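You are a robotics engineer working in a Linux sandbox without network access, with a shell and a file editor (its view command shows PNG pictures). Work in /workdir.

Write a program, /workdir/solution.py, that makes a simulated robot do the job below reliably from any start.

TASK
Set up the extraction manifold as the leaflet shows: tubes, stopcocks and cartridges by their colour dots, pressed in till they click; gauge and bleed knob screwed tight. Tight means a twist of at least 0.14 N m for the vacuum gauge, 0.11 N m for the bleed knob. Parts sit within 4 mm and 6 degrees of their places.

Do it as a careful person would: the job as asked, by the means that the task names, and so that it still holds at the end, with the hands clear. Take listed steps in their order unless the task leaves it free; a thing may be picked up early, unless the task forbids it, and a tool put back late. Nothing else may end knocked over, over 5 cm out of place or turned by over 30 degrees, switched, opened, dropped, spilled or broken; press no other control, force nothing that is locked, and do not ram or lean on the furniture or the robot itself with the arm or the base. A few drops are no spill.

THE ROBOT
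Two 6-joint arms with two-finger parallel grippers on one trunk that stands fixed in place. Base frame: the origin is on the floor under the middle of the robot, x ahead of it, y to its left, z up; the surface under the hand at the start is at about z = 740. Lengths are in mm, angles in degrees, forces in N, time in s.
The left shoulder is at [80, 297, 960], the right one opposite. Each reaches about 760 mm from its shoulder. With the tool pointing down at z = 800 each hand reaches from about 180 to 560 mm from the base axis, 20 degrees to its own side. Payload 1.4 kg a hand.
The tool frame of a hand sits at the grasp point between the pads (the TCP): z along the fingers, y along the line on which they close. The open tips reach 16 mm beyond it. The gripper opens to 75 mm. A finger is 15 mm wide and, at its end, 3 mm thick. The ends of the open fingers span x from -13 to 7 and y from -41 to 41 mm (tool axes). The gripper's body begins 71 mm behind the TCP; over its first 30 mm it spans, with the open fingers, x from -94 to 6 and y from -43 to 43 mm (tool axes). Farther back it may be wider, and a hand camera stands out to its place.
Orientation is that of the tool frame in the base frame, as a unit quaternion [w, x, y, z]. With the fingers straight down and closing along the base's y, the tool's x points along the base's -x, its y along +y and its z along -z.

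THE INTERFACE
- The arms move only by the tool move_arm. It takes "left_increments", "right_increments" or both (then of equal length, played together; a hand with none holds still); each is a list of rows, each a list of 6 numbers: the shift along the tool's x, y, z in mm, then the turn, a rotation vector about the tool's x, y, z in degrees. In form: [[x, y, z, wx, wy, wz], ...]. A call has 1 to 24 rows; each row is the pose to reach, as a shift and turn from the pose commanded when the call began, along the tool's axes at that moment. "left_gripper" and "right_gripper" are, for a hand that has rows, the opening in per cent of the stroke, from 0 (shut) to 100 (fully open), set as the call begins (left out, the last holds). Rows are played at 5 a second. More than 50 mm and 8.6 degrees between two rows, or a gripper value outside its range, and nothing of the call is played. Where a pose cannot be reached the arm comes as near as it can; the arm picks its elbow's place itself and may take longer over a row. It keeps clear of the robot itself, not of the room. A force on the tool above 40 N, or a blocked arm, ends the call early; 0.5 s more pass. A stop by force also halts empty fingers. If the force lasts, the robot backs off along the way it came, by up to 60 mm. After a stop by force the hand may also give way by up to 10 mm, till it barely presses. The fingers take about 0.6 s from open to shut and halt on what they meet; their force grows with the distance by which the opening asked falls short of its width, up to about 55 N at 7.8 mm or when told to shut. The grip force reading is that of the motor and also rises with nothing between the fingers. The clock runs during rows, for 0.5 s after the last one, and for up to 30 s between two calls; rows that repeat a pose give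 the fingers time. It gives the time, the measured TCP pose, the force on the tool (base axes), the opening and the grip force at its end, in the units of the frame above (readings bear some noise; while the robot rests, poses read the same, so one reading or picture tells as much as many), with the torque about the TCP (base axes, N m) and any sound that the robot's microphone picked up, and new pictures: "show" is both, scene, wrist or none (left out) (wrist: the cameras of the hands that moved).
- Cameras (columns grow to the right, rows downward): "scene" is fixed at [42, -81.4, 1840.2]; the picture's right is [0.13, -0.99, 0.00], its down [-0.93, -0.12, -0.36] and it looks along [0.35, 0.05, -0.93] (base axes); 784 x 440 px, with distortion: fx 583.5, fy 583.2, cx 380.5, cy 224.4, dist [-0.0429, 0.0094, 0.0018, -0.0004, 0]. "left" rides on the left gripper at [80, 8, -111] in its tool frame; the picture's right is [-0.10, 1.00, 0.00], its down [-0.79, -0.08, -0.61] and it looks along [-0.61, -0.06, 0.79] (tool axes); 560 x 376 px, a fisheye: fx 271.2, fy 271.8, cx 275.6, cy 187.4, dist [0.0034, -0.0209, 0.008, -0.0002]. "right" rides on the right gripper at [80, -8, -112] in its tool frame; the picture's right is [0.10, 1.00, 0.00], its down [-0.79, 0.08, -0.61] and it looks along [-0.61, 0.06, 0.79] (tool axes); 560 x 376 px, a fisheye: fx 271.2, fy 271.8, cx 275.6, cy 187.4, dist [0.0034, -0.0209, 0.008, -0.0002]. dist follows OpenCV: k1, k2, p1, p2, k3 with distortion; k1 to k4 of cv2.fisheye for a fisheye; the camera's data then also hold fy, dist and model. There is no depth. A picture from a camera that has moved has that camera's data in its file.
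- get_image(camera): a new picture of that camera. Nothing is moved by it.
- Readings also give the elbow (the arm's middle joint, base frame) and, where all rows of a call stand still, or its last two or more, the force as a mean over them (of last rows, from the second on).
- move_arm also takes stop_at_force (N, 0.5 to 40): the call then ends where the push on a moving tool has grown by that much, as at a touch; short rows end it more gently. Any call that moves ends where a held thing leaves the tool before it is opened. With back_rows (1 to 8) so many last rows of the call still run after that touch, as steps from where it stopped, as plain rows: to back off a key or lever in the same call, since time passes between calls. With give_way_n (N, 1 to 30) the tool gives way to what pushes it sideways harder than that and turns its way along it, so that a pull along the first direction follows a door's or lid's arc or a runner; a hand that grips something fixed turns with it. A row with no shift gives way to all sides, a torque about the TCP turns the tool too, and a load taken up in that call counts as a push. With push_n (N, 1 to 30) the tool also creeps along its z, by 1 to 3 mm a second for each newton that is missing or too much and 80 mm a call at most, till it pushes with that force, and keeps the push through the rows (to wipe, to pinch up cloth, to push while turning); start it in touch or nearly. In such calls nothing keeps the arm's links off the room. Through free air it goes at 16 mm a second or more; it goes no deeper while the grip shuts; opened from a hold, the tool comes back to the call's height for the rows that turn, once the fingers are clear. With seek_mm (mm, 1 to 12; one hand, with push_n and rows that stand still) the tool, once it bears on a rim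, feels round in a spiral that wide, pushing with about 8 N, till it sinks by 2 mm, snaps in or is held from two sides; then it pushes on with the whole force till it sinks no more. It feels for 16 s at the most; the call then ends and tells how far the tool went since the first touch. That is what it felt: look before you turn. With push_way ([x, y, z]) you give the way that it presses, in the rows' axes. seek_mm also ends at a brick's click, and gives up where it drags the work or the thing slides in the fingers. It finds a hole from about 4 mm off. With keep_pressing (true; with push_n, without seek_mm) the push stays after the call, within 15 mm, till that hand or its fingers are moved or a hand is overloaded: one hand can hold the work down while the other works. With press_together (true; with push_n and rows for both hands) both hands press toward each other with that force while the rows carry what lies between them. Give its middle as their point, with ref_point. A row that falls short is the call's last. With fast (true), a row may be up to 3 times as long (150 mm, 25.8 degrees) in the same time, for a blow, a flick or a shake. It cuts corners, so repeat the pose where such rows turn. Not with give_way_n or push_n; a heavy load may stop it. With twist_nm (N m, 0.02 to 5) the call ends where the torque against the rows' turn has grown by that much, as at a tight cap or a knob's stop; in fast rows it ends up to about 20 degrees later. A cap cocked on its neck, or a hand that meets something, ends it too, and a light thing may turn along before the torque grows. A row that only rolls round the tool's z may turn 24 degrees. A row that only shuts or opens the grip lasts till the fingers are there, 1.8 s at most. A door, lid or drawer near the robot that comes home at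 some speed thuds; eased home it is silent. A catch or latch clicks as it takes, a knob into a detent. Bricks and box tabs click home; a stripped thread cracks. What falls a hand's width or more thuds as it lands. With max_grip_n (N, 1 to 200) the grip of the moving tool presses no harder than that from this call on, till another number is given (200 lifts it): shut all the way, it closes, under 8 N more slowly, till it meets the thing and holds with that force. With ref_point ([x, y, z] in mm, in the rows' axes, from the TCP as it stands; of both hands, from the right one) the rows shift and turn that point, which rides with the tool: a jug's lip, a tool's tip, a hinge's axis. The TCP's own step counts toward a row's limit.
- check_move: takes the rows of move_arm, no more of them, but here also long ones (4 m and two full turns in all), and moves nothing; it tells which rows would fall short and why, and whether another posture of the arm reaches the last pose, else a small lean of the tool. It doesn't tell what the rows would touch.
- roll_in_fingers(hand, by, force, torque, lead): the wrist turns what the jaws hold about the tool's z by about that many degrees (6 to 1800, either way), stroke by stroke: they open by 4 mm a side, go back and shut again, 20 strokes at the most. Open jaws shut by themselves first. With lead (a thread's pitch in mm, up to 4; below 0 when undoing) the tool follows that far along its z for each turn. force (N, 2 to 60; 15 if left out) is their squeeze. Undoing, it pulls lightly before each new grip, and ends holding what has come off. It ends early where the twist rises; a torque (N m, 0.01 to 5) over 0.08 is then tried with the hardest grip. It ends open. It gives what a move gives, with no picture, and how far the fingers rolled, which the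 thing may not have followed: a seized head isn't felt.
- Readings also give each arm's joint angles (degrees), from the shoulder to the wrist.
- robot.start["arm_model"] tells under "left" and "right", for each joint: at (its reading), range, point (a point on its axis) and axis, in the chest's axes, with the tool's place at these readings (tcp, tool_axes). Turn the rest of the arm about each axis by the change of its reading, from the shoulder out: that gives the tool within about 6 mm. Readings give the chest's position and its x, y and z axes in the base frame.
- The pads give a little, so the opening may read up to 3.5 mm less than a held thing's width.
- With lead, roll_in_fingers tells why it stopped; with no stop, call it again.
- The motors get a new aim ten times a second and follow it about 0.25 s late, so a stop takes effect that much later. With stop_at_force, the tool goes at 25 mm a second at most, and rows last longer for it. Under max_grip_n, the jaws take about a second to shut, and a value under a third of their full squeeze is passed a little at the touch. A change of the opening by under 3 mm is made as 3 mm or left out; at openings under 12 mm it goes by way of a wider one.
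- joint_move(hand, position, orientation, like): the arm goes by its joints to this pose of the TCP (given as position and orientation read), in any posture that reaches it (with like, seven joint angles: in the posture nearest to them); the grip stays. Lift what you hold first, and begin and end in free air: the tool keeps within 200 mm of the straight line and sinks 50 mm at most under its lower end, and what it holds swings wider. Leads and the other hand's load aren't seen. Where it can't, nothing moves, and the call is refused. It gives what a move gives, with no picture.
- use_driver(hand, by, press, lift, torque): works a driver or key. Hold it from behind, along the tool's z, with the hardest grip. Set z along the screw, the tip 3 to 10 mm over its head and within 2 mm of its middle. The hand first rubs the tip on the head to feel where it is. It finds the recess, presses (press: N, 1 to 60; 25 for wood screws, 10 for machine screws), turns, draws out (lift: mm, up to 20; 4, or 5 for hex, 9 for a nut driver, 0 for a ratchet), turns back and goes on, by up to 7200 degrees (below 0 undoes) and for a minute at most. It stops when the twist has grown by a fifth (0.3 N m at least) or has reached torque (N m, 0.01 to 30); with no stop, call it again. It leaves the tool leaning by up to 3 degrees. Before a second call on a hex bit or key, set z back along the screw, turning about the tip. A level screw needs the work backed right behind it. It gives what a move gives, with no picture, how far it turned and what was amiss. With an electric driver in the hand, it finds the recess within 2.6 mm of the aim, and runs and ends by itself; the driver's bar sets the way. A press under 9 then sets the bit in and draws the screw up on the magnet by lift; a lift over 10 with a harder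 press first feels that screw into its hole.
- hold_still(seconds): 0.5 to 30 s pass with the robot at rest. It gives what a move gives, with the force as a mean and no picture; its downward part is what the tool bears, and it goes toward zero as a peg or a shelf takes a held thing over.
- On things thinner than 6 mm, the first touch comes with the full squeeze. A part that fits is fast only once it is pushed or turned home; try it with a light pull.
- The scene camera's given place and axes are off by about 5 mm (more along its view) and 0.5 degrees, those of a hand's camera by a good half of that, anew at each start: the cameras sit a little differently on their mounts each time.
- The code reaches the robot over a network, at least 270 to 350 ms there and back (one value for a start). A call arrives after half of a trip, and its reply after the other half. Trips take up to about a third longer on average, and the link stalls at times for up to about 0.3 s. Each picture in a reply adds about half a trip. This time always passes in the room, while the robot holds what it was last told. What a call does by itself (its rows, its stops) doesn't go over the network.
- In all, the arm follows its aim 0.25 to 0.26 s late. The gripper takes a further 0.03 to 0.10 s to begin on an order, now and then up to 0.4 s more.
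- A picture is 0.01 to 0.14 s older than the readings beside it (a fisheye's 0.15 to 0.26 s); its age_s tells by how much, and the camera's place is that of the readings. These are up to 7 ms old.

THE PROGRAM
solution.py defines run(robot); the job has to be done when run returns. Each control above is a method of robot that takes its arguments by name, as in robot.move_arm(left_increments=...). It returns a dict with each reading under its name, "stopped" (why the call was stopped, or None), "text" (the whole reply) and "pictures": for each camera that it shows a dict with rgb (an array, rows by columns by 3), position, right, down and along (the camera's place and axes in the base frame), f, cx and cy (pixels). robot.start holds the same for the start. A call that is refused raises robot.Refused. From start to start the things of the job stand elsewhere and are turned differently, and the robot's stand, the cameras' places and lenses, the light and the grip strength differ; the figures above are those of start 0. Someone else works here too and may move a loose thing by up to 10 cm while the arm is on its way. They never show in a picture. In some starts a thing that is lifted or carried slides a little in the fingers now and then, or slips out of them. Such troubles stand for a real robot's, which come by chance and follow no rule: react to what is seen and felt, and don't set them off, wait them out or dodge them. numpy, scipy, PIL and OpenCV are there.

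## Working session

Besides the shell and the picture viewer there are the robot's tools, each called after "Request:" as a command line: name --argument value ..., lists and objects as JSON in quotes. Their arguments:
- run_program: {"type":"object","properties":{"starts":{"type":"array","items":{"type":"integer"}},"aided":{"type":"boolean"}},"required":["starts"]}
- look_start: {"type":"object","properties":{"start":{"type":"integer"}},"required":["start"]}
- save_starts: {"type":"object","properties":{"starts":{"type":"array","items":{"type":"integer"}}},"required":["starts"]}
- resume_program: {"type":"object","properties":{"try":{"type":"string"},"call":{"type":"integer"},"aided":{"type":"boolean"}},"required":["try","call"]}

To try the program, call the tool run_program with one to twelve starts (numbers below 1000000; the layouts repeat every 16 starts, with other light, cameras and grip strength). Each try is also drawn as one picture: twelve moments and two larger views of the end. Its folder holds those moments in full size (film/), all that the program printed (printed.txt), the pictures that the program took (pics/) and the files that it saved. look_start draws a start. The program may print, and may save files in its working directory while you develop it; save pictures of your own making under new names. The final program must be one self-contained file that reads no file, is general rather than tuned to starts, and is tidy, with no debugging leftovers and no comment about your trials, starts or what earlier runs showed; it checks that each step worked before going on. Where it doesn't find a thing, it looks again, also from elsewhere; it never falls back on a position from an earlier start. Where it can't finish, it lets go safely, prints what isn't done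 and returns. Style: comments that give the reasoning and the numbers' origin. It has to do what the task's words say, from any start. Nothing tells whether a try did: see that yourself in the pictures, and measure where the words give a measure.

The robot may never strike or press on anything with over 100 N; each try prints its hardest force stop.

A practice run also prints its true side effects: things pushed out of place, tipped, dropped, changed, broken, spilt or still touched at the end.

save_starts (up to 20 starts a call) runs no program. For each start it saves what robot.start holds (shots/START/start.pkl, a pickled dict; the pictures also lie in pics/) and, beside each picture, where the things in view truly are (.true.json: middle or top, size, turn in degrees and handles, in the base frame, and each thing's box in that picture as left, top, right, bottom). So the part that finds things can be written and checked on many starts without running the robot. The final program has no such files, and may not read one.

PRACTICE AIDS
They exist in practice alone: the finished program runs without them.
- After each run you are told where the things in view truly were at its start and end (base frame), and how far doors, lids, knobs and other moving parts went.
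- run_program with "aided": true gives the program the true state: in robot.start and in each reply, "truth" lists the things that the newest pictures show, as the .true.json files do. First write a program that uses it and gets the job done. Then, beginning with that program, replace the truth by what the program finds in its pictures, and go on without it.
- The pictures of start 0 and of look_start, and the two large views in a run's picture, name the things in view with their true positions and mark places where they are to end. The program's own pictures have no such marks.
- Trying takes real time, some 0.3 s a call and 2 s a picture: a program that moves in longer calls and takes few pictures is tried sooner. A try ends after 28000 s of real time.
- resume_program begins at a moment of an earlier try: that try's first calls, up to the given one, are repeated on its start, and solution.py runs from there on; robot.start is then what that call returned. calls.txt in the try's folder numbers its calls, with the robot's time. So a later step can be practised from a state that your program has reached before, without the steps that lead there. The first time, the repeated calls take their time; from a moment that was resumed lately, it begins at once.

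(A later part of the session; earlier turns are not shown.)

```bash
cd /workdir && cat src/b_things.py
```

```text
# ---------------------------------------------------------------- the kit

# Frames: x runs from the red dot to the grey one, dots and levers face -y, z = 0 is the foot.
# The sizes were measured on the kit with the cameras.
COLOURS = ('red', 'yellow', 'green', 'blue', 'purple')
PORTS = dict(zip(COLOURS + ('grey',), 36 * (np.arange(6) - 2.5)))
TANK_FLOOR, TANK_RIM, BLOCK_TOP, RACK_TOP, LID_UNDER, LID_TOP, TRAY_TOP = 7, 122, 32, 60, 20, 42, 30
VALVE_HOLES = {'gauge': (-32, -93.3), 'knob': (32, -93.3)}
# Rows of the tray: their y, the height of a part's foot in them, and the radius of their holes.
TRAY_ROWS = {'tube': (48, 4, 8.8), 'cartridge': (0, 4, 8.8), 'stopcock': (-48, 22, 2.6)}
TRAY_X = 42 * (np.arange(6) - 2.5)


def tank_shape():
    teal, centre = np.array(TINTS['teal']), (0, -79.7)
    edges = [frame(118.3, 45.2, TANK_RIM, teal, skyline=False), frame(111, 38, TANK_RIM, -teal, skyline=False),
             frame(56.3, 34.6, BLOCK_TOP, LIGHT, centre, step=7), skirt(56.3, 34.6, 1, LIGHT, centre, (EX, -EX, -EY)),
             ring((*VALVE_HOLES['gauge'], BLOCK_TOP), 6.5, -LIGHT), ring((*VALVE_HOLES['knob'], BLOCK_TOP), 4, -LIGHT)]
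    glass = [block((-118.3, 118.3), y, (0, TANK_RIM)) for y in ((-45.2, -38), (38, 45.2))]
    glass += [block(x, (-45.2, 45.2), (0, TANK_RIM)) for x in ((-118.3, -111), (111, 118.3))]
    solids = [block((-56.3, 56.3), (-114.3, -45), (0, BLOCK_TOP)), block((56, 86), (-85, -74), (10, 22))]
    return edges, solids, glass


def rack_shape():
    edges = [frame(109, 36.3, RACK_TOP, LIGHT), skirt(109, 36.3, 0, LIGHT, sides=(EX, -EX))]
    for colour, x in PORTS.items():
        edges += [ring((x, -24.2, RACK_TOP), 6.7, TINTS[colour], 10), ring((x, 0, RACK_TOP), 8.5, -LIGHT, 10)]
    return edges, [block((-109, 109), (-36, 36), (0, RACK_TOP)), block((-3, 3), (-15, 15), (RACK_TOP, 108))], []


def lid_shape():
    edges = [frame(122, 48, 30, LIGHT), skirt(122, 48, LID_UNDER, LIGHT), frame(109, 12.2, LID_TOP, (-0.6, -0.6, 1.3))]
    for colour, x in PORTS.items():
        edges += [ring((x, -29.2, 30), 7.6, TINTS[colour], 10), ring((x, 0, LID_TOP), 2.8, -LIGHT, 8)]
    solids = [block((-122, 122), (-48, 48), (LID_UNDER, 30)), block((-109, 109), (-12, 12), (30, LID_TOP))]
    return edges, solids, [block((-109, 109), (-36, 36), (0, LID_UNDER))]


def tray_shape():
    return [frame(128, 70, TRAY_TOP, LIGHT, skyline=False)], [block((-128, 128), (-70, 70), (0, TRAY_TOP))], []


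def stand_shape():
    edges = [frame(65, 28, 15, LIGHT, skyline=False, step=7), ring((-32, 0, 15), 7, -LIGHT), ring((32, 0, 15), 4.4, -LIGHT)]
    return edges, [block((-65, 65), (-28, 28), (0, 15))], []


def leaflet_shape():
    sheet = spun(0, 60, (0, 0, 3))
    edges = [line((-211, 0, 0), (211, 0, 0), EY, LIGHT)]
    edges += [line((x, 0, 0), (x, 150, 0), -np.sign(x) * EX, LIGHT) for x in (-211, 211)]
    board = block((-211, 211), (0, 350), (-30, 0))
    return [moved(sheet, np.vstack(edges))], [(sheet @ board[0], *board[1:]), block((-211, 211), (0, 160), (0, 6))], []


def tube_shape(colour=None):
    edges = [barrel(8.1, 40, 100, LIGHT, '-f'), barrel(8.1, 8, 40, LIGHT, '--')]
    if colour:
        edges.append(barrel(8.1, 78.2, 96, TINTS[colour]))
    return edges, [], [rod(8, 0, 100)]


def cartridge_shape(colour=None):
    edges = [barrel(10.5, 72.5, 74, LIGHT, '-f', 1), barrel(7.7, 11, 44, LIGHT, '--', 5), barrel(2, 0, 8, LIGHT, 'f-', 2)]
    if colour:
        edges.append(barrel(7.8, 44.4, 64, TINTS[colour]))
    return edges, [rod(7.8, 9, 73), rod(10.5, 72.5, 74), rod(2, 0, 9)], []


def stopcock_shape(colour=None):
    edges = [ring((0, 0, 35), 2.7, -LIGHT, 8)]
    if colour:
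        edges.append(barrel(5.9, 26, 34.7, TINTS[colour], 'bf', 2))
    return edges, [rod(6, 8, 35), rod(2, 0, 8), block((-3.5, 3.5), (-15, 0), (10, 25))], []


def plug_shape():
    return [ring((0, 0, 26), 5.7, LIGHT), barrel(5.7, 8, 25, -LIGHT, 'b-', 2)], [rod(5.7, 8, 26), rod(2, 0, 8)], []


def gauge_shape():
    edges = [ring((0, 0, 39.6), 20.7, LIGHT, 28), either(barrel(21, 18, 39.6, LIGHT, 'ff')),
             barrel(6, 0, 10, TINTS['brass'], 'f-', 2), barrel(8, 10, 18, TINTS['brass'], '-b', 2)]
    return edges, [rod(21, 18, 40), rod(9, 10, 18), rod(6, 0, 10)], []


def knob_shape():
    edges = [barrel(13, 14, 28, TINTS['orange'], 'ff'), barrel(3.8, 0, 6, TINTS['brass'], 'f-', 1),
             ring((0, 0, 13.5), 6, (-1, 0.7, 0.3), 14, -EZ)]
    return edges, [rod(13, 14, 28), rod(3.6, 0, 14)], []


SHAPES = dict(tank=tank_shape, rack=rack_shape, lid=lid_shape, tray=tray_shape, stand=stand_shape,
              leaflet=leaflet_shape, tube=tube_shape, cartridge=cartridge_shape, stopcock=stopcock_shape,
              plug=plug_shape, gauge=gauge_shape, knob=knob_shape)


def on_side(radius, middle, slant=0.0):
    return spun(1, 90 - slant, (0, 0, radius)) @ pose((0, 0, -middle))


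# The ways in which a thing can rest on the bench; those not named only stand.
RESTS = {'gauge': [pose(), on_side(21, 29), spun(1, 180, (0, 0, 40))],
         'knob': [pose(), on_side(13, 21), spun(1, 180, (0, 0, 28))],
         'cartridge': [on_side(9.1, 41, 2.5)], 'tube': [on_side(8, 50)],
         'stopcock': [on_side(6, 21) @ spun(2, roll) for roll in (-15, -90, -165)], 'plug': [on_side(5.7, 17)]}


class Thing:
    """A part of the kit and what is known of it."""

    def __init__(self, kind, colour=None):
        self.kind = kind
        self.pose = None
        self.doubt = 10.0
        self.seat = None
        self.holder = None
        self.done = False
        self.paint(colour)

    def paint(self, colour):
        self.colour = colour
        self.name = f'{colour} {self.kind}' if colour else self.kind
        edges, self.opaque, self.clear = SHAPES[self.kind](*[colour] * (self.kind in TRAY_ROWS))
        self.edges = np.vstack(edges)

    def solids(self, at=None, clear=True):
        at = self.pose if at is None else at
        return [(at @ T, half, rounded) for T, half, rounded in self.opaque + self.clear * clear]

    def marks(self):
        """Points of the thing by whose colour it can be picked out of a picture."""
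        if self.kind in ('rack', 'lid'):
            y, z = (-24.2, RACK_TOP) if self.kind == 'rack' else (-29.2, 30)
            return [((PORTS[colour], y, z), colour) for colour in ('red', 'green', 'purple')]
        height = dict(tube=87, cartridge=54, stopcock=30).get(self.kind)
        if height:
            return [((0, 0, height), self.colour)]
        return dict(tank=[((0, -41.6, TANK_RIM), 'teal'), ((0, 41.6, TANK_RIM), 'teal')],
                    tray=[((105, 20, TRAY_TOP), 'pale')], stand=[((0, 0, 15), 'pale')],
                    leaflet=[((0, 5, 12), 'pale')], plug=[((0, 0, 17), 'pale')],
                    gauge=[((0, 0, 39), 'pale'), ((0, 0, 8), 'yellow')], knob=[((0, 0, 21), 'orange')])[self.kind]
```

```bash
cd /workdir && cat src/c_vision.py
```

```text
# ---------------------------------------------------------------- pictures

# The middle and half width of each hue, and its least saturation; the bench is a dull blue.
HUES = {'red': (0, 12, 0.3), 'orange': (22, 11, 0.45), 'yellow': (47, 13, 0.33), 'green': (137, 24, 0.25),
        'teal': (182, 17, 0.2), 'blue': (228, 11, 0.45), 'purple': (269, 20, 0.25)}


class Picture:
    """One picture with its lens; `place` is the camera's pose as the robot gives it."""

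    def __init__(self, data):
        self.rgb = np.asarray(data['rgb'])
        self.size = np.array(self.rgb.shape[1::-1])
        self.focal = np.array([data['f'], data['fy']])
        self.centre = np.array([data['cx'], data['cy']])
        self.dist = list(data['dist'])
        self.fisheye = data['model'] == 'fisheye'
        axes = np.column_stack([data['right'], data['down'], data['along']])
        self.place = pose(data['position'], Rotation.from_matrix(axes).as_matrix())
        image = self.rgb.astype(np.float32)
        self.sharp = cv2.GaussianBlur(image, (0, 0), 0.7)
        soft = cv2.GaussianBlur(image, (0, 0), 1.5 if self.fisheye else 1.1)
        self.slopes = np.dstack(np.gradient(soft, axis=(1, 0))).reshape(-1, 6)
        self.hsv = cv2.cvtColor(self.sharp / 255, cv2.COLOR_RGB2HSV).reshape(-1, 3)
        self.hidden = np.zeros(self.rgb.shape[:2], np.uint8)

    def bend(self, flat):
        """The lens law of OpenCV, on angles (fisheye) or tangents."""
        k, r2 = self.dist, (flat ** 2).sum(-1, keepdims=True)
        if self.fisheye:
            return flat * (1 + r2 * (k[0] + r2 * (k[1] + r2 * (k[2] + r2 * k[3]))))
        p = np.array([k[3], k[2]])
        r2 = np.minimum(r2, 2)
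        radial = 1 + r2 * (k[0] + r2 * (k[1] + r2 * k[4]))
        return flat * (radial + 2 * (flat @ p)[..., None]) + r2 * p

    def project(self, points):
        """Pixels of points given in the camera's frame."""
        side, depth = points[..., :2], points[..., 2:]
        if self.fisheye:
            off = np.linalg.norm(side, axis=-1, keepdims=True) + 1e-9
            flat = side / off * np.minimum(np.arctan2(off, depth), 1.4)
        else:
            flat = side / np.maximum(depth, 1)
        return self.bend(flat) * self.focal + self.centre

    def rays(self, pixels):
        bent = (np.asarray(pixels, float) - self.centre) / self.focal
        flat = bent.copy()
        for _ in range(8):
            flat += bent - self.bend(flat)
        off = np.linalg.norm(flat, axis=-1, keepdims=True) + 1e-9
        angle = off if self.fisheye else np.arctan(off)
        return np.concatenate([flat / off * np.sin(angle), np.cos(angle)], -1)

    def cells(self, pixels):
        whole = np.clip(np.rint(pixels).astype(np.int32), 0, self.size - 1)
        return whole[..., 1] * self.size[0] + whole[..., 0]

    def shows(self, points):
        """Which of these points lie in the picture, in the lens's field and not behind the hand."""
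        pixels = self.project(points)
        return (((pixels > 4) & (pixels < self.size - 5)).all(-1) & (unit(points)[..., 2] > 0.5)
                & (self.hidden.ravel()[self.cells(pixels)] == 0))

    def hide(self, points):
        """Rule out the part of the picture that a convex body covers."""
        pixels = self.project(points[unit(points)[:, 2] > 0.2]).astype(np.int32)
        if len(pixels) > 2:
            hull = cv2.convexHull(pixels)
            cv2.fillConvexPoly(self.hidden, hull, 1)
            cv2.polylines(self.hidden, [hull], True, 1, 7)

    def is_colour(self, pixels, colour):
        """Whether these pixels have the colour; 'pale' is anything well brighter than most of them."""
        hue, depth, value = self.hsv[self.cells(pixels)].T
        if colour == 'pale':
            return value > 1.3 * np.percentile(value, 35)
        middle, width, least = HUES[colour]
        return (np.abs((hue - middle + 180) % 360 - 180) < width) & (depth > least) & (value > 0.2)

    def normals(self, view, edges):
        """Pixels of the edges, and the direction across each that points to its inner side."""
        pixels = self.project(apply(view, edges[:, POINT]))
        along = unit(self.project(apply(view, edges[:, POINT] + edges[:, ALONG] / 2)) - pixels)
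        inward = self.project(apply(view, edges[:, POINT] + edges[:, INWARD] / 2)) - pixels
        across = along[:, ::-1] * [-1, 1]
        return pixels, across * np.where((across * inward).sum(1) < 0, -1, 1)[:, None]

    def agreement(self, pixels, across, edges):
        """-1 to 1: whether the picture changes at these pixels as each edge says it should."""
        weights = (across[:, :, None] * edges[:, None, TINT]).reshape(-1, 6).astype(np.float32)
        return saturated(np.einsum('...k,...k', self.slopes[self.cells(pixels)], weights), edges, 4)

    def find_edges(self, pixels, across, edges, reach):
        """The step nearest to each pixel, across its edge, and whether there is one at all."""
        steps = np.arange(-reach - 1, reach + 1.1, 0.5)
        profile = 0
        for side in (-1, 0, 1):
            at = (pixels + side * across[:, ::-1] * [-1, 1])[:, None] + across[:, None] * steps[:, None]
            profile = profile + cv2.remap(self.sharp, at.astype(np.float32), None, cv2.INTER_CUBIC,
                                          borderMode=cv2.BORDER_REPLICATE) / 3
        profile = (profile * edges[:, None, TINT]).sum(2)
        slope = profile[:, 2:] - profile[:, :-2]
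        slope = np.where(edges[:, EITHER, None], np.abs(slope), slope)
        before, here, after = slope[:, :-2], slope[:, 1:-1], slope[:, 2:]
        peaks = np.where((here >= before) & (here > after) & (here > 3), here, 0)
        best = np.arange(len(pixels)), (peaks * np.exp(-0.5 * (steps[2:-2] / reach) ** 2)).argmax(1)
        bow = np.minimum(before[best] - 2 * here[best] + after[best], -1e-6)
        offset = steps[2:-2][best[1]] + np.clip((before[best] - after[best]) / bow, -1, 1) / 4
        return pixels + across * offset[:, None], peaks[best] > 0


def saturated(change, edges, knee):
    """A change of colour as a vote, so that one strong stray edge counts no more than a right one."""
    vote = change / (np.abs(change) + knee)
    return np.where(edges[:, EITHER], np.abs(vote) - 0.2, vote)


def facing(edges, eye):
    """Which edges can be seen from a point given in their own frame."""
    sight = unit(eye - edges[:, POINT])
    return (((sight * edges[:, SHOWN]).sum(-1) > edges[:, LEAST])
            & ((sight * edges[:, TURNED]).sum(-1) <= 0))


def screened(points, eye, screens, depth=0.8, first=3.0):
    """Whether the line of sight to each point runs through a solid, by more than the depth."""
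    steps = np.r_[first, np.arange(6, 40, 4), np.arange(40, 130, 7), np.arange(130, 420, 25)]
    probes = points[:, None] + unit(eye - points)[:, None] * steps[:, None]
    return screens.distance(probes.reshape(-1, 3), 3).reshape(len(points), -1).min(1) < -depth


class Fit:
    """Least-squares fit of the camera's pose and of things' poses to the edges in one picture.

    The unknowns are rows (shift and turn), each with a prior spread: one for the frame that
    carries the camera, and one for each thing. Things in the camera's own hand move with it.
    """

    def __init__(self, picture, carrier, mount, spread):
        self.picture, self.mount = picture, mount
        self.priors, self.spreads = [carrier], [np.array(spread, float)]
        self.rows = np.zeros((1, 6))
        self.items = []
        self.covariance = np.eye(6)

    def pose(self, k):
        return self.priors[k] @ from_row(self.rows[k] * self.spreads[k])

    def camera(self):
        return self.pose(0) @ self.mount

    def view(self, k):
        return inverse(self.mount if self.items[k - 1]['held'] else self.camera()) @ self.pose(k)

    def linearise(self, k, points):
        """Pixels of a thing's points, and how they move with each unknown (in its spreads)."""
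        view = self.view(k)
        seen = apply(view, points)
        pixels = self.picture.project(seen)
        lens = np.stack([self.picture.project(seen + 0.01 * e) - pixels for e in np.eye(3)], -1) * 100

        def moves(frame, local):
            shift = lens @ frame[:3, :3]
            return np.concatenate([shift, np.radians(np.cross(local[:, None], shift))], -1)

        slopes = np.zeros((len(points), 2, len(self.rows), 6))
        slopes[:, :, k] = moves(view, points) * self.spreads[k]
        if not self.items[k - 1]['held']:
            slopes[:, :, 0] = -moves(inverse(self.mount), apply(self.mount, seen)) * self.spreads[0]
        return pixels, slopes.reshape(len(points), 2, -1)

    def visible(self, k):
        item, view = self.items[k - 1], self.view(k)
        edges = item['edges']
        edges = edges[facing(edges, inverse(view)[:3, 3])]
        edges = edges[self.picture.shows(apply(view, edges[:, POINT]))]
        if item['screens'] is not None and len(edges):
            # The screens were placed round the thing's expected pose, so the test is made there.
            at = self.priors[0] @ self.priors[k] if item['held'] else self.priors[k]
            edges = edges[~screened(apply(at, edges[:, POINT]), apply(at, inverse(view)[:3, 3]), item['screens'])]
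        return edges

    def solve(self, tolerance):
        for _ in range(3):
            normal, right = np.eye(self.rows.size), -self.rows.ravel()
            for k, item in enumerate(self.items, 1):
                points, found, across = item['matches']
                if len(points):
                    pixels, slopes = self.linearise(k, points)
                    slopes = np.einsum('ni,nij->nj', across, slopes)
                    item['misses'] = ((found - pixels) * across).sum(1)
                    # Neighbouring samples of an edge share their errors, hence a whole pixel each.
                    weights = 1 / (1 + (item['misses'] / tolerance) ** 2) / max(1.0, tolerance) ** 2
                    normal = normal + slopes.T @ (slopes * weights[:, None])
                    right = right + slopes.T @ (weights * item['misses'])
            self.covariance = np.linalg.inv(normal)
            self.rows = self.rows + (self.covariance @ right).reshape(-1, 6)

    def search(self, k):
        """Try the ways in which the thing may lie off in the picture, on a grid about 3 px fine."""
        edges = self.visible(k)
        edges = edges[::len(edges) // 110 + 1]
        pixels, slopes = self.linearise(k, edges[:, POINT])
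        across = self.picture.normals(self.view(k), edges)[1]
        root = np.linalg.cholesky(self.covariance)
        _, sizes, ways = np.linalg.svd(slopes.reshape(2 * len(edges), -1) @ root, full_matrices=False)
        sizes = sizes[:5] / np.sqrt(len(edges))
        step = 2.5 if self.picture.fisheye else 1.5
        while np.prod(2 * (2.7 * sizes // step) + 1) > 25000:
            step *= 1.1
        grid = np.stack(np.meshgrid(*[np.arange(-(2.7 * s // step), 2.7 * s // step + 1) * step / (s + 1e-9)
                                      for s in sizes]), -1).reshape(-1, len(sizes))
        grid = grid[(grid ** 2).sum(1) < 11]
        changes = grid @ ways[:len(sizes)] @ root.T
        tried = pixels + (changes @ slopes.reshape(2 * len(edges), -1).T).reshape(len(grid), -1, 2)
        scores = self.picture.agreement(tried, across, edges).mean(1) - 0.006 * (grid ** 2).sum(1)
        self.rows = self.rows + changes[scores.argmax()].reshape(-1, 6)

    def add(self, edges, prior, spread, held=False, screens=None, least=0.5):
        """Match one more thing. Gives its number, or None if too few of its edges are found."""
        before = self.rows, self.covariance
        item = dict(edges=edges, held=held, screens=screens, share=0.0, count=0)
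        self.items.append(item)
        self.priors.append(prior)
        self.spreads.append(np.array(spread, float) + 1e-3)
        self.rows = np.vstack([self.rows, np.zeros(6)])
        self.covariance = np.eye(self.rows.size)
        self.covariance[:-6, :-6] = before[1]
        k = len(self.items)
        if len(self.visible(k)) >= 10:
            self.search(k)
            for reach in (5, 3.5, 2.5, 2) if self.picture.fisheye else (3, 2, 1.5):
                shown = self.visible(k)
                if len(shown) < 10:
                    item['share'] = 0.0
                    break
                pixels, across = self.picture.normals(self.view(k), shown)
                found, there = self.picture.find_edges(pixels, across, shown, reach)
                item['matches'], item['misses'] = (shown[there, POINT], found[there], across[there]), np.zeros(0)
                self.solve(reach / 4)
                item['count'] = int((np.abs(item['misses']) < (1.0 if self.picture.fisheye else 0.6)).sum())
                item['share'] = item['count'] / len(shown)
        self.last = item
        if item['share'] >= least and item['count'] >= 8:
            return k
        for kept in (self.items, self.priors, self.spreads):
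            kept.pop()
        self.rows, self.covariance = before
        return None


def candidates(picture, camera, edges, marks, rest, area, screens, headings):
    """The likeliest few placings of a thing that rests in this way somewhere in the area.

    Each spot of the right colour is tried as one of the thing's marks, at each of the headings.
    """
    view, eye = inverse(camera), camera[:3, 3]
    edges, image, found = moved(rest, edges), picture.sharp.reshape(-1, 3), []
    for point, colour in marks:
        point = apply(rest, point)
        spots = np.stack(np.meshgrid(np.arange(*area[0], 4.0), np.arange(*area[1], 4.0), BENCH + point[2]), -1)
        spots = spots.reshape(-1, 3)[picture.shows(apply(view, spots.reshape(-1, 3)))]
        if len(spots):
            spots = spots[picture.is_colour(picture.project(apply(view, spots)), colour)]
        if len(spots) * len(headings) > 300000:
            spots = spots[(np.rint((spots[:, :2] - spots[0, :2]) / 4) % 2 == 0).all(1)]
        if len(spots):
            spots = spots[~screened(spots, eye, screens, -2, 0.1)]
        for angle in headings if len(spots) else ():
            axes = turn(2, angle)
            origins = spots - axes @ point
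            # A few edges weed out most spots; all of them then rank the rest.
            for count, kept in ((16, 40), (90, 3)):
                shown = edges[facing(edges, (eye - np.median(origins, 0)) @ axes)]
                some = shown[np.linspace(0, len(shown) - 1, min(count, len(shown))).astype(int)]
                steps = some[:, POINT] + np.array([3.0, -3.0])[:, None, None] * some[:, INWARD]
                seen = apply(view, origins)[:, None, None] + steps @ (view[:3, :3] @ axes).T
                colours = image[picture.cells(picture.project(seen.astype(np.float32)))]
                votes = saturated(((colours[:, 0] - colours[:, 1]) * some[:, TINT]).sum(-1), some, 15)
                scores = votes.sum(1) / max(len(some), 10)
                best = np.argsort(-scores)[:kept]
                origins, scores = origins[best], scores[best]
            found += [(score, pose(origin, axes)) for score, origin in zip(scores, origins)]
    chosen = []
    for score, T in sorted(found, key=lambda pair: -pair[0])[:60]:
        if score > 0.15 and len(chosen) < 3 and all(max(apart(T, other)) > 15 for other in chosen):
            chosen.append(T)
    return chosen
```

```bash
cd /workdir && cat src/d_arm.py src/e_world.py src/f_plan.py
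```

```text
# ---------------------------------------------------------------- the arm and its shape

# Lengths and ranges as in robot.start['arm_model'], without the third joint, which is fixed.
SIDE = {'left': -1.0, 'right': 1.0}
LIMITS = np.array([[-148, 173], [-88, 118], [2, 175], [-88, 88], [2, 178], [-118, 118.0]])
UPPER_ARM, FOREARM, WRIST, HAND, OFFSET = 264.0, (245.0, 60.0), 74.0, 166.3, 44.0
STROKE = 75.0


def shoulder(hand):
    return np.array([60, -300 * SIDE[hand], 960])


def links(hand, joints):
    """The frame after each joint, and the tool's."""
    side = SIDE[hand]
    return list(itertools.accumulate([
        spun(2, side * joints[0], shoulder(hand)), spun(1, joints[1], (20, 0, 0)),
        spun(1, joints[2] - 90, (0, 0, UPPER_ARM)), spun(1, joints[3], (FOREARM[0], 0, FOREARM[1])),
        spun(2, side * (90 - joints[4]), (WRIST, 0, 0)), spun(0, side * joints[5]),
        spun(1, 90, (HAND, 0, -OFFSET))], np.matmul))


def posture(hand, T, margin=3.0):
    """Joint angles for a tool pose, elbow up; None if one comes within the margin of its end."""
    side = SIDE[hand]
    wrist = T[:3, 3] - HAND * T[:3, 2] - OFFSET * T[:3, 0] - shoulder(hand)
    swing = heading(wrist)
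    axes = turn(2, -swing) @ T[:3, :3] @ turn(1, -90)
    yaw = np.degrees(np.arcsin(np.clip(axes[1, 0], -1, 1)))
    pitch = np.arctan2(-axes[2, 0], axes[0, 0])
    roll = heading(((turn(1, np.degrees(pitch)) @ turn(2, yaw)).T @ axes)[1:, 1])
    out, up = np.hypot(*wrist[:2]) - 20 - WRIST * np.cos(pitch), wrist[2] + WRIST * np.sin(pitch)
    span, fore = np.hypot(out, up), np.hypot(*FOREARM)
    bend = (span ** 2 - UPPER_ARM ** 2 - fore ** 2) / (2 * UPPER_ARM * fore)
    # A nearly straight elbow has no hold on the hand's distance, so it counts as a joint's end.
    if not -0.95 < bend < np.cos(np.radians(4 + 3 * margin)):
        return None
    lift = np.degrees(np.arctan2(out, up) - np.arccos((UPPER_ARM ** 2 + span ** 2 - fore ** 2) / (2 * UPPER_ARM * span)))
    elbow = np.degrees(np.arccos(bend)) + heading(FOREARM)
    joints = np.array([side * swing, lift, elbow, np.degrees(pitch) - lift - elbow + 90, 90 - side * yaw, side * roll])
    if (joints < LIMITS[:, 0] + margin).any() or (joints > LIMITS[:, 1] - margin).any() or abs(yaw) > 75:
        return None
    return joints


def joint_slopes(hand, joints):
    """How the tool shifts and turns, in its own axes, for a degree of each joint."""
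    frames = links(hand, joints)
    axes = np.array([frame_[:3, k] for frame_, k in zip(frames, (2, 1, 1, 1, 2, 0))])
    levers = frames[6][:3, 3] - np.array([frame_[:3, 3] for frame_ in frames[:6]])
    return np.hstack([np.radians(np.cross(axes, levers)) @ frames[6][:3, :3], axes @ frames[6][:3, :3]]).T


def finger_points():
    """The skin of a finger from its pad at y = 0, as the other hand's camera showed it: a wedge."""
    points = []
    for z in (16, 13, 10, 6, 2, -2, -7, -12, -18, -24, -30, -36, -43, -50, -56, -62):
        far = np.interp(z, (-62, -47, 16), (-94, -58, -7))
        thick = np.interp(z, (-46, -35, -24, -4, 16), (26, 19, 13, 6.5, 2.7))
        xs = np.linspace(far, 7.5, int((7.5 - far) / (4 if z > -10 else 7)) + 2)
        points += [(x, y, z) for x in xs for y in (0, thick)]
        points += [(x, y, z) for x in (far, 7.5) for y in np.arange(5, thick - 2, 6)]
    return np.array(points)


def finger_outline():
    """The open fingers' outline as their own camera sees it: slanted back, outer side, tip."""
    edges = []
    for side in (1, -1):
        for start, end, inward, step in (((-8.9, 37.35, 12), (-41.4, 37.35, -36), EY, 3),
                                         ((8.4, 38.7, 12), (8.5, 43.5, -15), -EY, 2.5),
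                                         ((8.5, 43.5, -15), (8.7, 55.7, -45), -EY, 2.5),
                                         ((5.6, 38.1, 16), (5.6, 39.4, 16), -EX - EZ, 1)):
            mirror = np.array([1, side, 1])
            edges.append(line(mirror * start, mirror * end, mirror * inward, -LIGHT, step, least=-1))
    return np.vstack(edges)


def box_points(x, y, z, step):
    axes = [np.linspace(low, high, int((high - low) / step) + 2) for low, high in (x, y, z)]
    points = np.stack(np.meshgrid(*axes), -1).reshape(-1, 3)
    return points[((points == points.min(0)) | (points == points.max(0))).any(1)]


def balls(start, end, radius):
    count = int(np.linalg.norm(np.subtract(end, start)) / radius * 1.5) + 1
    return np.column_stack([np.linspace(start, end, count), np.full(count, radius)])


FINGER = finger_points()
BODY = box_points((-94, 6), (-43, 43), (-92, -62), 11)


def hand_balls(hand, gap):
    """The hand as points with radii; these grow away from the tips, whose place is known best."""
    skin = np.vstack([FINGER + (0, gap / 2, 0), FINGER * (1, -1, 1) - (0, gap / 2, 0), BODY])
    camera = np.array([84, -8 * SIDE[hand], -117])
    return np.vstack([np.column_stack([skin, np.clip((6 - skin[:, 2]) * 0.04, 0, 4)]),
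                      balls((-OFFSET, 0, -110), (-OFFSET, 0, -180), 38), balls((-10, 0, -117), camera, 11),
                      balls(camera, camera, 26)])


def arm_balls(frames):
    """The wrist's motors and the forearm."""
    parts = [(frames[3], balls((10, 0, 0), (74, 0, 0), 42)), (frames[3], balls((68, 0, 40), (68, 0, 72), 42)),
             (frames[2], balls((0, 0, 0), (60, 0, 60), 50)), (frames[2], balls((60, 0, 60), (245, 0, 60), 45))]
    return np.vstack([np.column_stack([apply(T, part[:, :3]), part[:, 3]]) for T, part in parts])


# ---------------------------------------------------------------- the bench

# Where things of this job can lie: within the arms' reach, short of the next bench's kit.
AREA = ((160, 900), (-740, 680))


class World:
    """All things, and how they are found in pictures."""

    def __init__(self):
        for kind in ('tank', 'rack', 'lid', 'leaflet', 'tray', 'stand', 'gauge', 'knob', 'plug'):
            setattr(self, kind, Thing(kind))
        self.parts = {kind: [Thing(kind) for _ in COLOURS] for kind in TRAY_ROWS}
        self.things = [self.tank, self.rack, self.lid, self.leaflet, self.tray, self.stand, self.gauge,
                       self.knob, self.plug] + sum(self.parts.values(), [])

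    def placed(self, without=()):
        return [t for t in self.things if t.pose is not None and t.holder is None and t not in without]

    def riders(self, thing):
        direct = [t for t in self.things if t.seat is thing]
        return direct + [r for t in direct for r in self.riders(t)]

    def put(self, thing, T):
        """Give a thing a new pose; what stands in it goes along."""
        for rider in self.riders(thing) if thing.pose is not None else ():
            rider.pose = T @ inverse(thing.pose) @ rider.pose
        thing.pose = T

    def screens(self, without=(), more=()):
        return Solids([s for t in self.placed(without) for s in t.solids(clear=False)] + list(more))

    def edges(self, thing):
        """A thing's own edges with those of the small parts that stand in it."""
        if thing.pose is None and thing is self.tray:
            filled = [moved(pose((x, y, z)), Thing(kind).edges) for kind, (y, z, _) in TRAY_ROWS.items()
                      for x in TRAY_X[:5]]
            return np.vstack([thing.edges] + [edges[edges[:, 2] > 45] for edges in filled])
        small = [r for r in self.riders(thing) if r.kind in RESTS and r.seat.kind not in ('rack', 'tank')
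                 and (thing is not self.tank)]
        return np.vstack([thing.edges] + [moved(inverse(thing.pose) @ r.pose, r.edges) for r in small])

    def scan(self, picture, camera, thing, area=AREA):
        """Search a picture for a thing on the bench. Gives (merit, pose) pairs, the best first."""
        others = self.placed([thing] + self.riders(thing))
        taken = Solids([s for t in others for s in t.solids(clear=t is not self.tank)])
        edges, found = self.edges(thing), []
        for rest in RESTS.get(thing.kind, [pose()]):
            if thing is self.leaflet:
                headings = np.arange(-135, -45, 1.5)
            elif thing.kind in RESTS:
                headings = [0] if abs(rest[2, 2]) > 0.9 else range(0, 360, 9)
            else:
                headings = range(0, 360, 3)
            for T in candidates(picture, camera, edges, thing.marks(), rest, area, taken, headings):
                fit = Fit(picture, camera, pose(), [0.1] * 3 + [0.01] * 3)
                screens = self.screens([thing] + self.riders(thing), thing.solids(T @ rest, False))
                small = thing.kind in RESTS
                spread = [4, 4, 3, 2, 2, 8] if small else [4, 4, 3, 0.5, 0.5, 2.5]
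                if fit.add(moved(rest, edges), T, spread, screens=screens, least=0.4 if small else 0.55):
                    T = fit.pose(1)
                    level = spun(2, heading(T[:, 0]), (*T[:2, 3], BENCH))
                    found.append((fit.last['count'] * (1.6 - 0.6 / fit.last['share']), level @ rest))
        return sorted(found, key=lambda pair: -pair[0])


# ---------------------------------------------------------------- planning grips and ways

# The bench top, the beam that carries the arms, and the mast on it.
FURNITURE = [block((0, 1500), (-1500, 1500), (BENCH - 200, BENCH)), block((-150, 105), (-400, 400), (BENCH, 895)),
             block((-150, 40), (-70, 70), (895, 1600))]

# Round parts: width, the width to open to, and choices of the height that the pads are centred
# on, how far beyond the TCP that lies, and a cost. The tips end 16 mm beyond the TCP.
ROUND_GRIPS = {'tube': (16, 16, ((90, 7, 0), (93, 9, 1), (70, 5, 2), (50, 11, 4), (88, 11, 3))),
               'cartridge': (15.6, 21, ((45, 6, 0), (36, 8, 1), (50, 11, 2), (70, 4, 4))),
               'stopcock': (12, 12, ((29, 7, 0), (31, 11, 1))), 'plug': (11.4, 11.4, ((20, 9, 0), (21, 12, 1))),
               'gauge': (42, 42, ((29, 4, 0), (30, 9, 1))), 'knob': (26, 26, ((22, 8, 0), (22, 11, 1)))}


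class Grip:
    """A way to hold a thing: the tool's pose in the thing's frame. Like grips share their key."""

    def __init__(self, frame, width, span, cost, key):
        self.frame, self.width, self.span, self.cost, self.key = frame, width, span, cost, key


def grips(thing, at):
    """The grips on a thing in this pose, with the jaws closing level."""
    if thing.kind == 'rack':
        for azimuth, lean in itertools.product((90, -90, 0, 180), range(-20, 56, 5)):
            width = 6 if azimuth % 180 else 30
            T = tool_pose((0, 0, 97), azimuth, lean) @ pose((0, 0, -4))
            yield Grip(T, width, width, 8 * (width > 6), (azimuth, lean))
    elif thing.kind == 'lid':
        for azimuth, lean, x in itertools.product((0, 180), range(-20, 56, 5), (0, -15, 15, -90, 90)):
            # The lowest corner of the tips stays 2 mm over the plate.
            drop = 7.5 * abs(np.sin(np.radians(lean))) + 7 * np.cos(np.radians(lean))
            T = tool_pose((x, 0, 32 + drop), azimuth, lean) @ pose((0, 0, -9))
            if abs(x) < 50:
                yield Grip(T, 24, 24, abs(x) / 10 + abs(lean) / 15, (azimuth, lean, x))
    else:
        width, span, places = ROUND_GRIPS[thing.kind]
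        up = at[2, :3]
        azimuths = range(0, 360, 10) if abs(up[2]) > 0.9 else (heading(up), heading(-up))
        for azimuth, lean, (height, beyond, cost) in itertools.product(azimuths, range(-180, 180, 5), places):
            if (turn(2, azimuth) @ turn(1, -lean))[:, 2] @ up > 0.2:
                T = tool_pose((0, 0, height), azimuth, lean) @ pose((0, 0, -beyond))
                key = (lean, height, beyond) + (round(azimuth / 10) % 36,) * (thing.kind == 'stopcock')
                yield Grip(T, width, span, cost, key)


def clearance(hand, joints, gap, solids, load=None, within=25.0):
    """How far the arm, and the balls of its load in the tool's frame, are from the solids."""
    frames = links(hand, joints)
    least = within
    for part in (hand_balls(hand, gap), load):
        if part is not None:
            for group in (part[part[:, 3] <= 4], part[part[:, 3] > 4]):
                if len(group):
                    gaps = solids.distance(apply(frames[6], group[:, :3]), least + group[:, 3].max() + 1)
                    least = min(least, (gaps - group[:, 3]).min())
    part = arm_balls(frames)
    return min(least, (solids.distance(part[:, :3], max(least, 0) + 51) - part[:, 3]).min())


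def strain(joints):
    """A cost for postures near the joints' ends or with the elbow nearly straight."""
    room = np.minimum(joints - LIMITS[:, 0], LIMITS[:, 1] - joints)
    room[2] = joints[2] - 25
    return (np.maximum(0, 1 - room / 20) ** 2).sum() * 4 + (abs(joints[5]) + abs(joints[4] - 90)) / 60


class Site:
    """A pose in which a thing is taken or put, and the grips that a hand can use there."""

    def __init__(self, world, thing, at, lift, slack, seat=None):
        self.thing, self.at, self.lift, self.slack, self.seat = thing, at, lift, slack, seat
        others = [s for t in world.placed([thing]) for s in t.solids()]
        self.solids = Solids(FURNITURE + others + self.own_solids())
        self.options, self.checked = {}, {}

    def own_solids(self):
        return self.thing.solids(self.at)

    def reachable(self, hand):
        """For each key, the grips that the joints allow, the easiest first."""
        if hand not in self.options:
            self.options[hand] = {}
            for grip in grips(self.thing, self.at):
                T = self.at @ grip.frame
                outward = unit(T[:2, 3] - shoulder(hand)[:2])
                if outward @ T[:2, 1] > 0.999 or outward @ (T[:2, 2] - T[:2, 0]) < -0.8:
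                    continue
                low = posture(hand, T, 5)
                high = None if low is None else posture(hand, raised(T, self.lift), 4)
                if high is not None:
                    self.options[hand].setdefault(grip.key, []).append((strain(low) + strain(high) / 2, grip))
            for entries in self.options[hand].values():
                entries.sort(key=lambda entry: entry[0])
        return self.options[hand]

    def room(self, hand, grip):
        """The least clearance of the open hand on its way straight down to the grip."""
        least = 8.0
        for height in (0, 8, 18, 30, 50, 75, 100):
            if height <= max(self.lift, 30) and least > 0:
                joints = posture(hand, raised(self.at @ grip.frame, height), 1)
                if joints is None:
                    return 0.0
                least = min(least, clearance(hand, joints, grip.span + 2 * self.slack, self.solids, within=least))
        return least

    def best(self, hand, key):
        """Cost and grip of the best free choice for this key, or None."""
        if (hand, key) not in self.checked:
            free = []
            for cost, grip in self.reachable(hand)[key]:
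                if len(free) < 3:
                    room = self.room(hand, grip)
                    if room > 0.8:
                        free.append((cost + 10 / room, grip))
            self.checked[hand, key] = min(free, key=lambda entry: entry[0], default=None)
        return self.checked[hand, key]


def transfer(start, end, hands=HANDS, enough=8):
    """The best way to carry a thing from one site to another in one grip: cost, hand, two grips."""
    ranked = []
    for hand in hands:
        here = start.reachable(hand)
        there = end.reachable(hand) if here else {}
        ranked += [(here[key][0][0] + there[key][0][0] + here[key][0][1].cost, hand, key) for key in here if key in there]
    ways = []
    for _, hand, key in sorted(ranked, key=lambda entry: entry[0]):
        take = start.best(hand, key)
        put = take and end.best(hand, key)
        if put:
            ways.append((take[0] + put[0] + take[1].cost, hand, take[1], put[1]))
            if len(ways) >= enough:
                break
    return min(ways, key=lambda way: way[0], default=None)
```

```bash
cd /workdir/dev && ls && cat lib.py tl.py logrobot.py && cat t6.py t10.py
```

```text
ba0.py
ba1.pkl
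ba1.py
ba2.py
bag.py
cams4.pkl
ed.py
ex1.py
ex2.py
ex3.py
ex4.py
full0.pkl
full1.pkl
full10.pkl
full11.pkl
full12.pkl
full13.pkl
full14.pkl
full15.pkl
full2.pkl
full3.pkl
full4.pkl
full5.pkl
full6.pkl
full7.pkl
full8.pkl
full9.pkl
kin.py
lay0.pkl
lay1.pkl
lay10.pkl
lay11.pkl
lay12.pkl
lay13.pkl
lay14.pkl
lay15.pkl
lay2.pkl
lay3.pkl
lay4.pkl
lay5.pkl
lay6.pkl
lay7.pkl
lay8.pkl
lay9.pkl
lib.py
logrobot.py
obs0.pkl
obs1.pkl
t1.py
t10.py
t2.py
t3.py
t4.py
t5.py
t6.py
t7.py
t8.py
t9.py
tl.py
import glob
for f in sorted(glob.glob('/workdir/src/*.py')): exec(compile(open(f).read(),f,'exec'))
import tl, pickle
from tl import load, pics, montage, survey, truth0, rundir
def tcp(r,hand): return pose(r[hand+'_position'],Rotation.from_quat(np.roll(r[hand+'_orientation'],-1)).as_matrix())
def drawfit(fit,sc=2,im=None):
    p=fit.picture
    if im is None:
        im=p.rgb.copy(); im[p.hidden>0]=im[p.hidden>0]*.6+np.array([60,0,0])
        im=cv2.resize(im,None,fx=sc,fy=sc,interpolation=cv2.INTER_CUBIC)
    for k,it in enumerate(fit.items,1):
        e=fit.visible(k)
        for u in p.project(apply(fit.view(k),e[:,POINT])): cv2.circle(im,tuple(np.round(((u+.5)*sc-.5)*4).astype(int)),4,(255,0,255),-1,cv2.LINE_AA,2)
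    return im
import pickle, glob, sys, os
from kin import *
np.set_printoptions(precision=2,suppress=True,linewidth=200)
def rundir(n):
    return sorted(glob.glob(f'/workdir/runs/{int(n):03d}_*'))[0]
def load(n):
    out=[]
    with open(rundir(n)+'/log.pkl','rb') as f:
        while True:
            try: out.append(pickle.load(f))
            except Exception: break
    return out
def pics(n):
    """list of (call, cam, pic, last readings, truth)"""
    res=[]; last=None
    for i,name,kw,o in load(n):
        if name=='note' or not isinstance(o,dict): continue
        if 'left_position' in o: last=o
        for c,p in o.get('pictures',{}).items():
            p=dict(p); p['rgb']=cv2.imdecode(np.frombuffer(p['rgb'],np.uint8),1)
            res.append((i,c,p,last,o.get('truth')))
    return res
def montage(ims,cols,fn,scale=1,rot=False,labels=None):
    out=[]
    for k,im in enumerate(ims):
        im=np.ascontiguousarray(im[::-1,::-1] if rot else im)
        if im.ndim==2: im=np.dstack([im]*3)
        if scale!=1: im=cv2.resize(im,None,fx=scale,fy=scale,interpolation=cv2.INTER_CUBIC if scale>1 else cv2.INTER_AREA)
        im=im.copy()
        if labels: cv2.putText(im,str(labels[k]),(4,16),0,0.55,(255,255,0),2)
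        out.append(im)
    h=max(i.shape[0] for i in out); w=max(i.shape[1] for i in out)
    out=[np.pad(i,((0,h-i.shape[0]),(0,w-i.shape[1]),(0,0))) for i in out]
    while len(out)%cols: out.append(np.zeros_like(out[0]))
    cv2.imwrite('/workdir/v/'+fn+'.png',np.vstack([np.hstack(out[i:i+cols]) for i in range(0,len(out),cols)])[:,:,::-1])
def rundir(n):
    if isinstance(n,str): return sorted(glob.glob(f'/workdir/runs/{n}'))[0]
    return sorted(glob.glob(f'/workdir/runs/{int(n):03d}_*'))[0]
def survey(s): return f'00[56]_start{s}'
def truth0(s):
    import json
    T={}
    for c in ['scene','left','right']:
        for t in json.load(open(f'/workdir/shots/{s}/pics/000_{c}.true.json'))['things']: T[t['name']]=t
    return T
import pickle, time
class Log:
    """development only: records every call and reply"""
    def __init__(s,r):
        s.r=r; s.start=r.start; s.Refused=r.Refused; s.f=open('log.pkl','wb'); s.n=0; s.put('start',{},r.start)
    def put(s,name,kw,out):
        o=out
        if isinstance(out,dict):
            o=dict(out)
            if 'pictures' in o:
                o['pictures']={c:{k:(cv2.imencode('.png',v)[1].tobytes() if k=='rgb' else v) for k,v in p.items()} for c,p in o['pictures'].items()}
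        pickle.dump((s.n,name,kw,o),s.f); s.f.flush(); s.n+=1
    def note(s,tag,data):
        pickle.dump((s.n-1,'note',tag,data),s.f); s.f.flush()
    def __getattr__(s,name):
        def call(**kw):
            try: out=getattr(s.r,name)(**kw)
            except s.r.Refused as e:
                s.put(name,kw,{'refused':str(e)}); raise
            s.put(name,kw,out); return out
        return call
from bag import *
import time,sys
def hide_hand(p,mount,gap):
    v=inverse(mount)
    for sg in (1,-1):
        F=FINGER*(1,sg,1)+(0,sg*gap/2,0)
        p.hide(apply(v,F[F[:,2]>-31])); p.hide(apply(v,F[F[:,2]<-29]))
    p.hide(apply(v,BODY))
def layout(s):
    L=pickle.load(open(f'lay{s}.pkl','rb')); w=World(); T=truth0(s)
    for t in w.things[:8]: t.pose=L[t.name]
    if s==15: w.gauge.pose=w.knob.pose=None
    if s==6: w.gauge.pose=None
    old={}
    for t in (w.rack,w.lid):
        q=T['manifold '+t.kind]; old[t]=t.pose; t.pose=spun(2,q['yaw'],q['centre'][:2]+[740])
    A=[];B=[]
    for kind,name,order in (('tube','collection tube','green purple red blue yellow'),('stopcock','stopcock','yellow blue purple red green'),('cartridge','extraction cartridge','purple red green yellow blue')):
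        for q,x,c in zip(w.parts[kind],TRAY_X,order.split()):
            q.paint(c); q.local=pose((x,*TRAY_ROWS[kind][:2]))
            if f'{c} {name}' in T and kind=='tube': A.append(q.local[:2,3]);B.append(T[f'{c} {name}']['centre'][:2])
    A=np.array(A);B=np.array(B); a=(A-A.mean(0))@[1,1j]; b=(B-B.mean(0))@[1,1j]; yaw=np.degrees(np.angle((b*a.conj()).sum()))
    w.tray.pose=spun(2,yaw,(0,0,740)); w.tray.pose[:2,3]=B.mean(0)-w.tray.pose[:2,:2]@A.mean(0)
    lying='blue' if s in(5,10) else 'purple'
    for kind in TRAY_ROWS:
        for q in w.parts[kind]:
            if kind=='cartridge' and q.colour==lying: q.pose=L[q.name]
            else: q.pose=w.tray.pose@q.local; q.seat=w.tray
    w.plug.pose=w.tray.pose@pose((105,-48,22)); w.plug.seat=w.tray
    return w
if __name__=='__main__':
  obs=[]
  for s in map(int,sys.argv[1:]):
    w=layout(s); P=pics(survey(s)); t0=time.time()
    p=Picture([p for p in P if p[1]=='scene'][-1][2]); f=Fit(p,p.place,pose(),[4,4,7,.5,.5,.5])
    for t in (w.lid,w.rack,w.tray): f.add(w.edges(t),t.pose,[.3,.3,0,0,0,.3],screens=w.screens())
    for t in (w.tank,w.stand,w.leaflet):
        if t.pose is not None:
            k=f.add(w.edges(t),t.pose,[10,10,0,0,0,1.5],screens=w.screens())
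            if k: t.pose=f.pose(k)
    msg=''
    for i,c,pd,r,_ in P:
        if c=='scene': continue
        p=Picture(pd); T=tcp(r,c); mount=inverse(T)@p.place; hide_hand(p,mount,75)
        f=Fit(p,T,mount,[5,5,5,2.5,2.5,2.5]); th=[t for t in w.things[:6] if t.pose is not None]
        n=lambda t:p.shows(apply(inverse(p.place)@t.pose,t.edges[:,:3])).mean()
        got=''
        for t in sorted(th,key=lambda t:-n(t)*(.3 if t in(w.leaflet,w.stand) else 1)):
            if n(t)<.25: continue
            k=f.add(w.edges(t),t.pose,[.6,.6,0,0,0,.4],screens=w.screens(),least=.55); got+=t.kind[:2] if k else t.kind[:2].upper()
        sd=np.sqrt(np.diag(f.covariance))[:6]*f.spreads[0]
        msg+=' '+got
        if f.items: obs.append((s,c,np.delete(r[c+'_joint angles'],2),f.rows[0]*f.spreads[0],f.covariance[:6,:6]*np.outer(f.spreads[0],f.spreads[0])))
    print(s,msg,round(time.time()-t0))
    pickle.dump({t.name:t.pose for t in w.things},open(f'full{s}.pkl','wb'))
  pickle.dump(obs,open(f'obs{s%2}.pkl','wb'))
from t6 import *
def full(s):
    w=layout(s); L=pickle.load(open(f'full{s}.pkl','rb'))
    for t in w.things:
        if L[t.name] is not None: t.pose=L[t.name]
    if s==15: w.leaflet.pose=w.tank.pose@pose((-30,180,0)); w.stand.pose=w.tank.pose@pose((130,-190,0)); w.knob.pose=pose((220,-236,740)); w.gauge.pose=pose((230,-100,740))
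    if s==6: w.gauge.pose=spun(2,180,(227,-392,740))@RESTS['gauge'][1]
    if s in(8,12): w.knob.pose=w.knob.pose@RESTS['knob'][2]
    if s==7: w.parts['cartridge'][0].pose=pose((400,380,740))@RESTS['cartridge'][0]
    return w
def desc(way,a,b):
    if way is None: return '--'
    c,h,g1,g2=way; T1=a.at@g1.frame; T2=b.at@g2.frame
    return f'{h[0]}{c:.0f}{list(g1.key)}az{heading(-T1[:,0]+T1[:,2]*0):.0f}/{heading(-T2[:,0]):.0f} r{a.room(h,g1):.1f}/{b.room(h,g2):.1f}'.replace(' ','',len(g1.key)-1)
if __name__=='__main__':
  for s in map(int,sys.argv[1:]):
    w=full(s); T=w.tank.pose; t0=time.time(); out=[]
    def go(t,at,l1,l2,s1=5,s2=2.5):
        a=Site(w,t,t.pose,l1,s1); b=Site(w,t,at,l2,s2); way=transfer(a,b,enough=3)
        if way: out.append(t.name[:3]+':'+way[1][0]+str(way[2].key[0 if t.kind not in('rack','lid') else 1]))
        else:
            f=lambda S:''.join(h[0] for h in HANDS if any(S.best(h,k) for k in S.reachable(h)))
            out.append(t.name[:3]+':X('+f(a)+'>'+f(b)+')')
        t.seat=None; t.pose=at
    for t in (w.gauge,w.knob): go(t,T@pose((*VALVE_HOLES[t.kind],BLOCK_TOP-9)),30,25,8)
    go(w.rack,T@pose((0,0,7)),30,125); out.append('|')
    by=lambda k:sorted(w.parts[k],key=lambda t:-PORTS[t.colour])
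    for t in by('tube'): go(t,w.rack.pose@pose((PORTS[t.colour],0,4)),35,60,4,2)
    out.append('|'); go(w.lid,T@pose((0,0,102)),30,35); out.append('|')
    for t in by('stopcock'): go(t,w.lid.pose@pose((PORTS[t.colour],0,34)),25,25)
    go(w.plug,w.lid.pose@pose((90,0,34)),25,25); out.append('|')
    for t in by('cartridge'): go(t,w.lid.pose@pose((PORTS[t.colour],0,61)),35,30,3,2)
    print(s,' '.join(out),round(time.time()-t0),flush=True)
```

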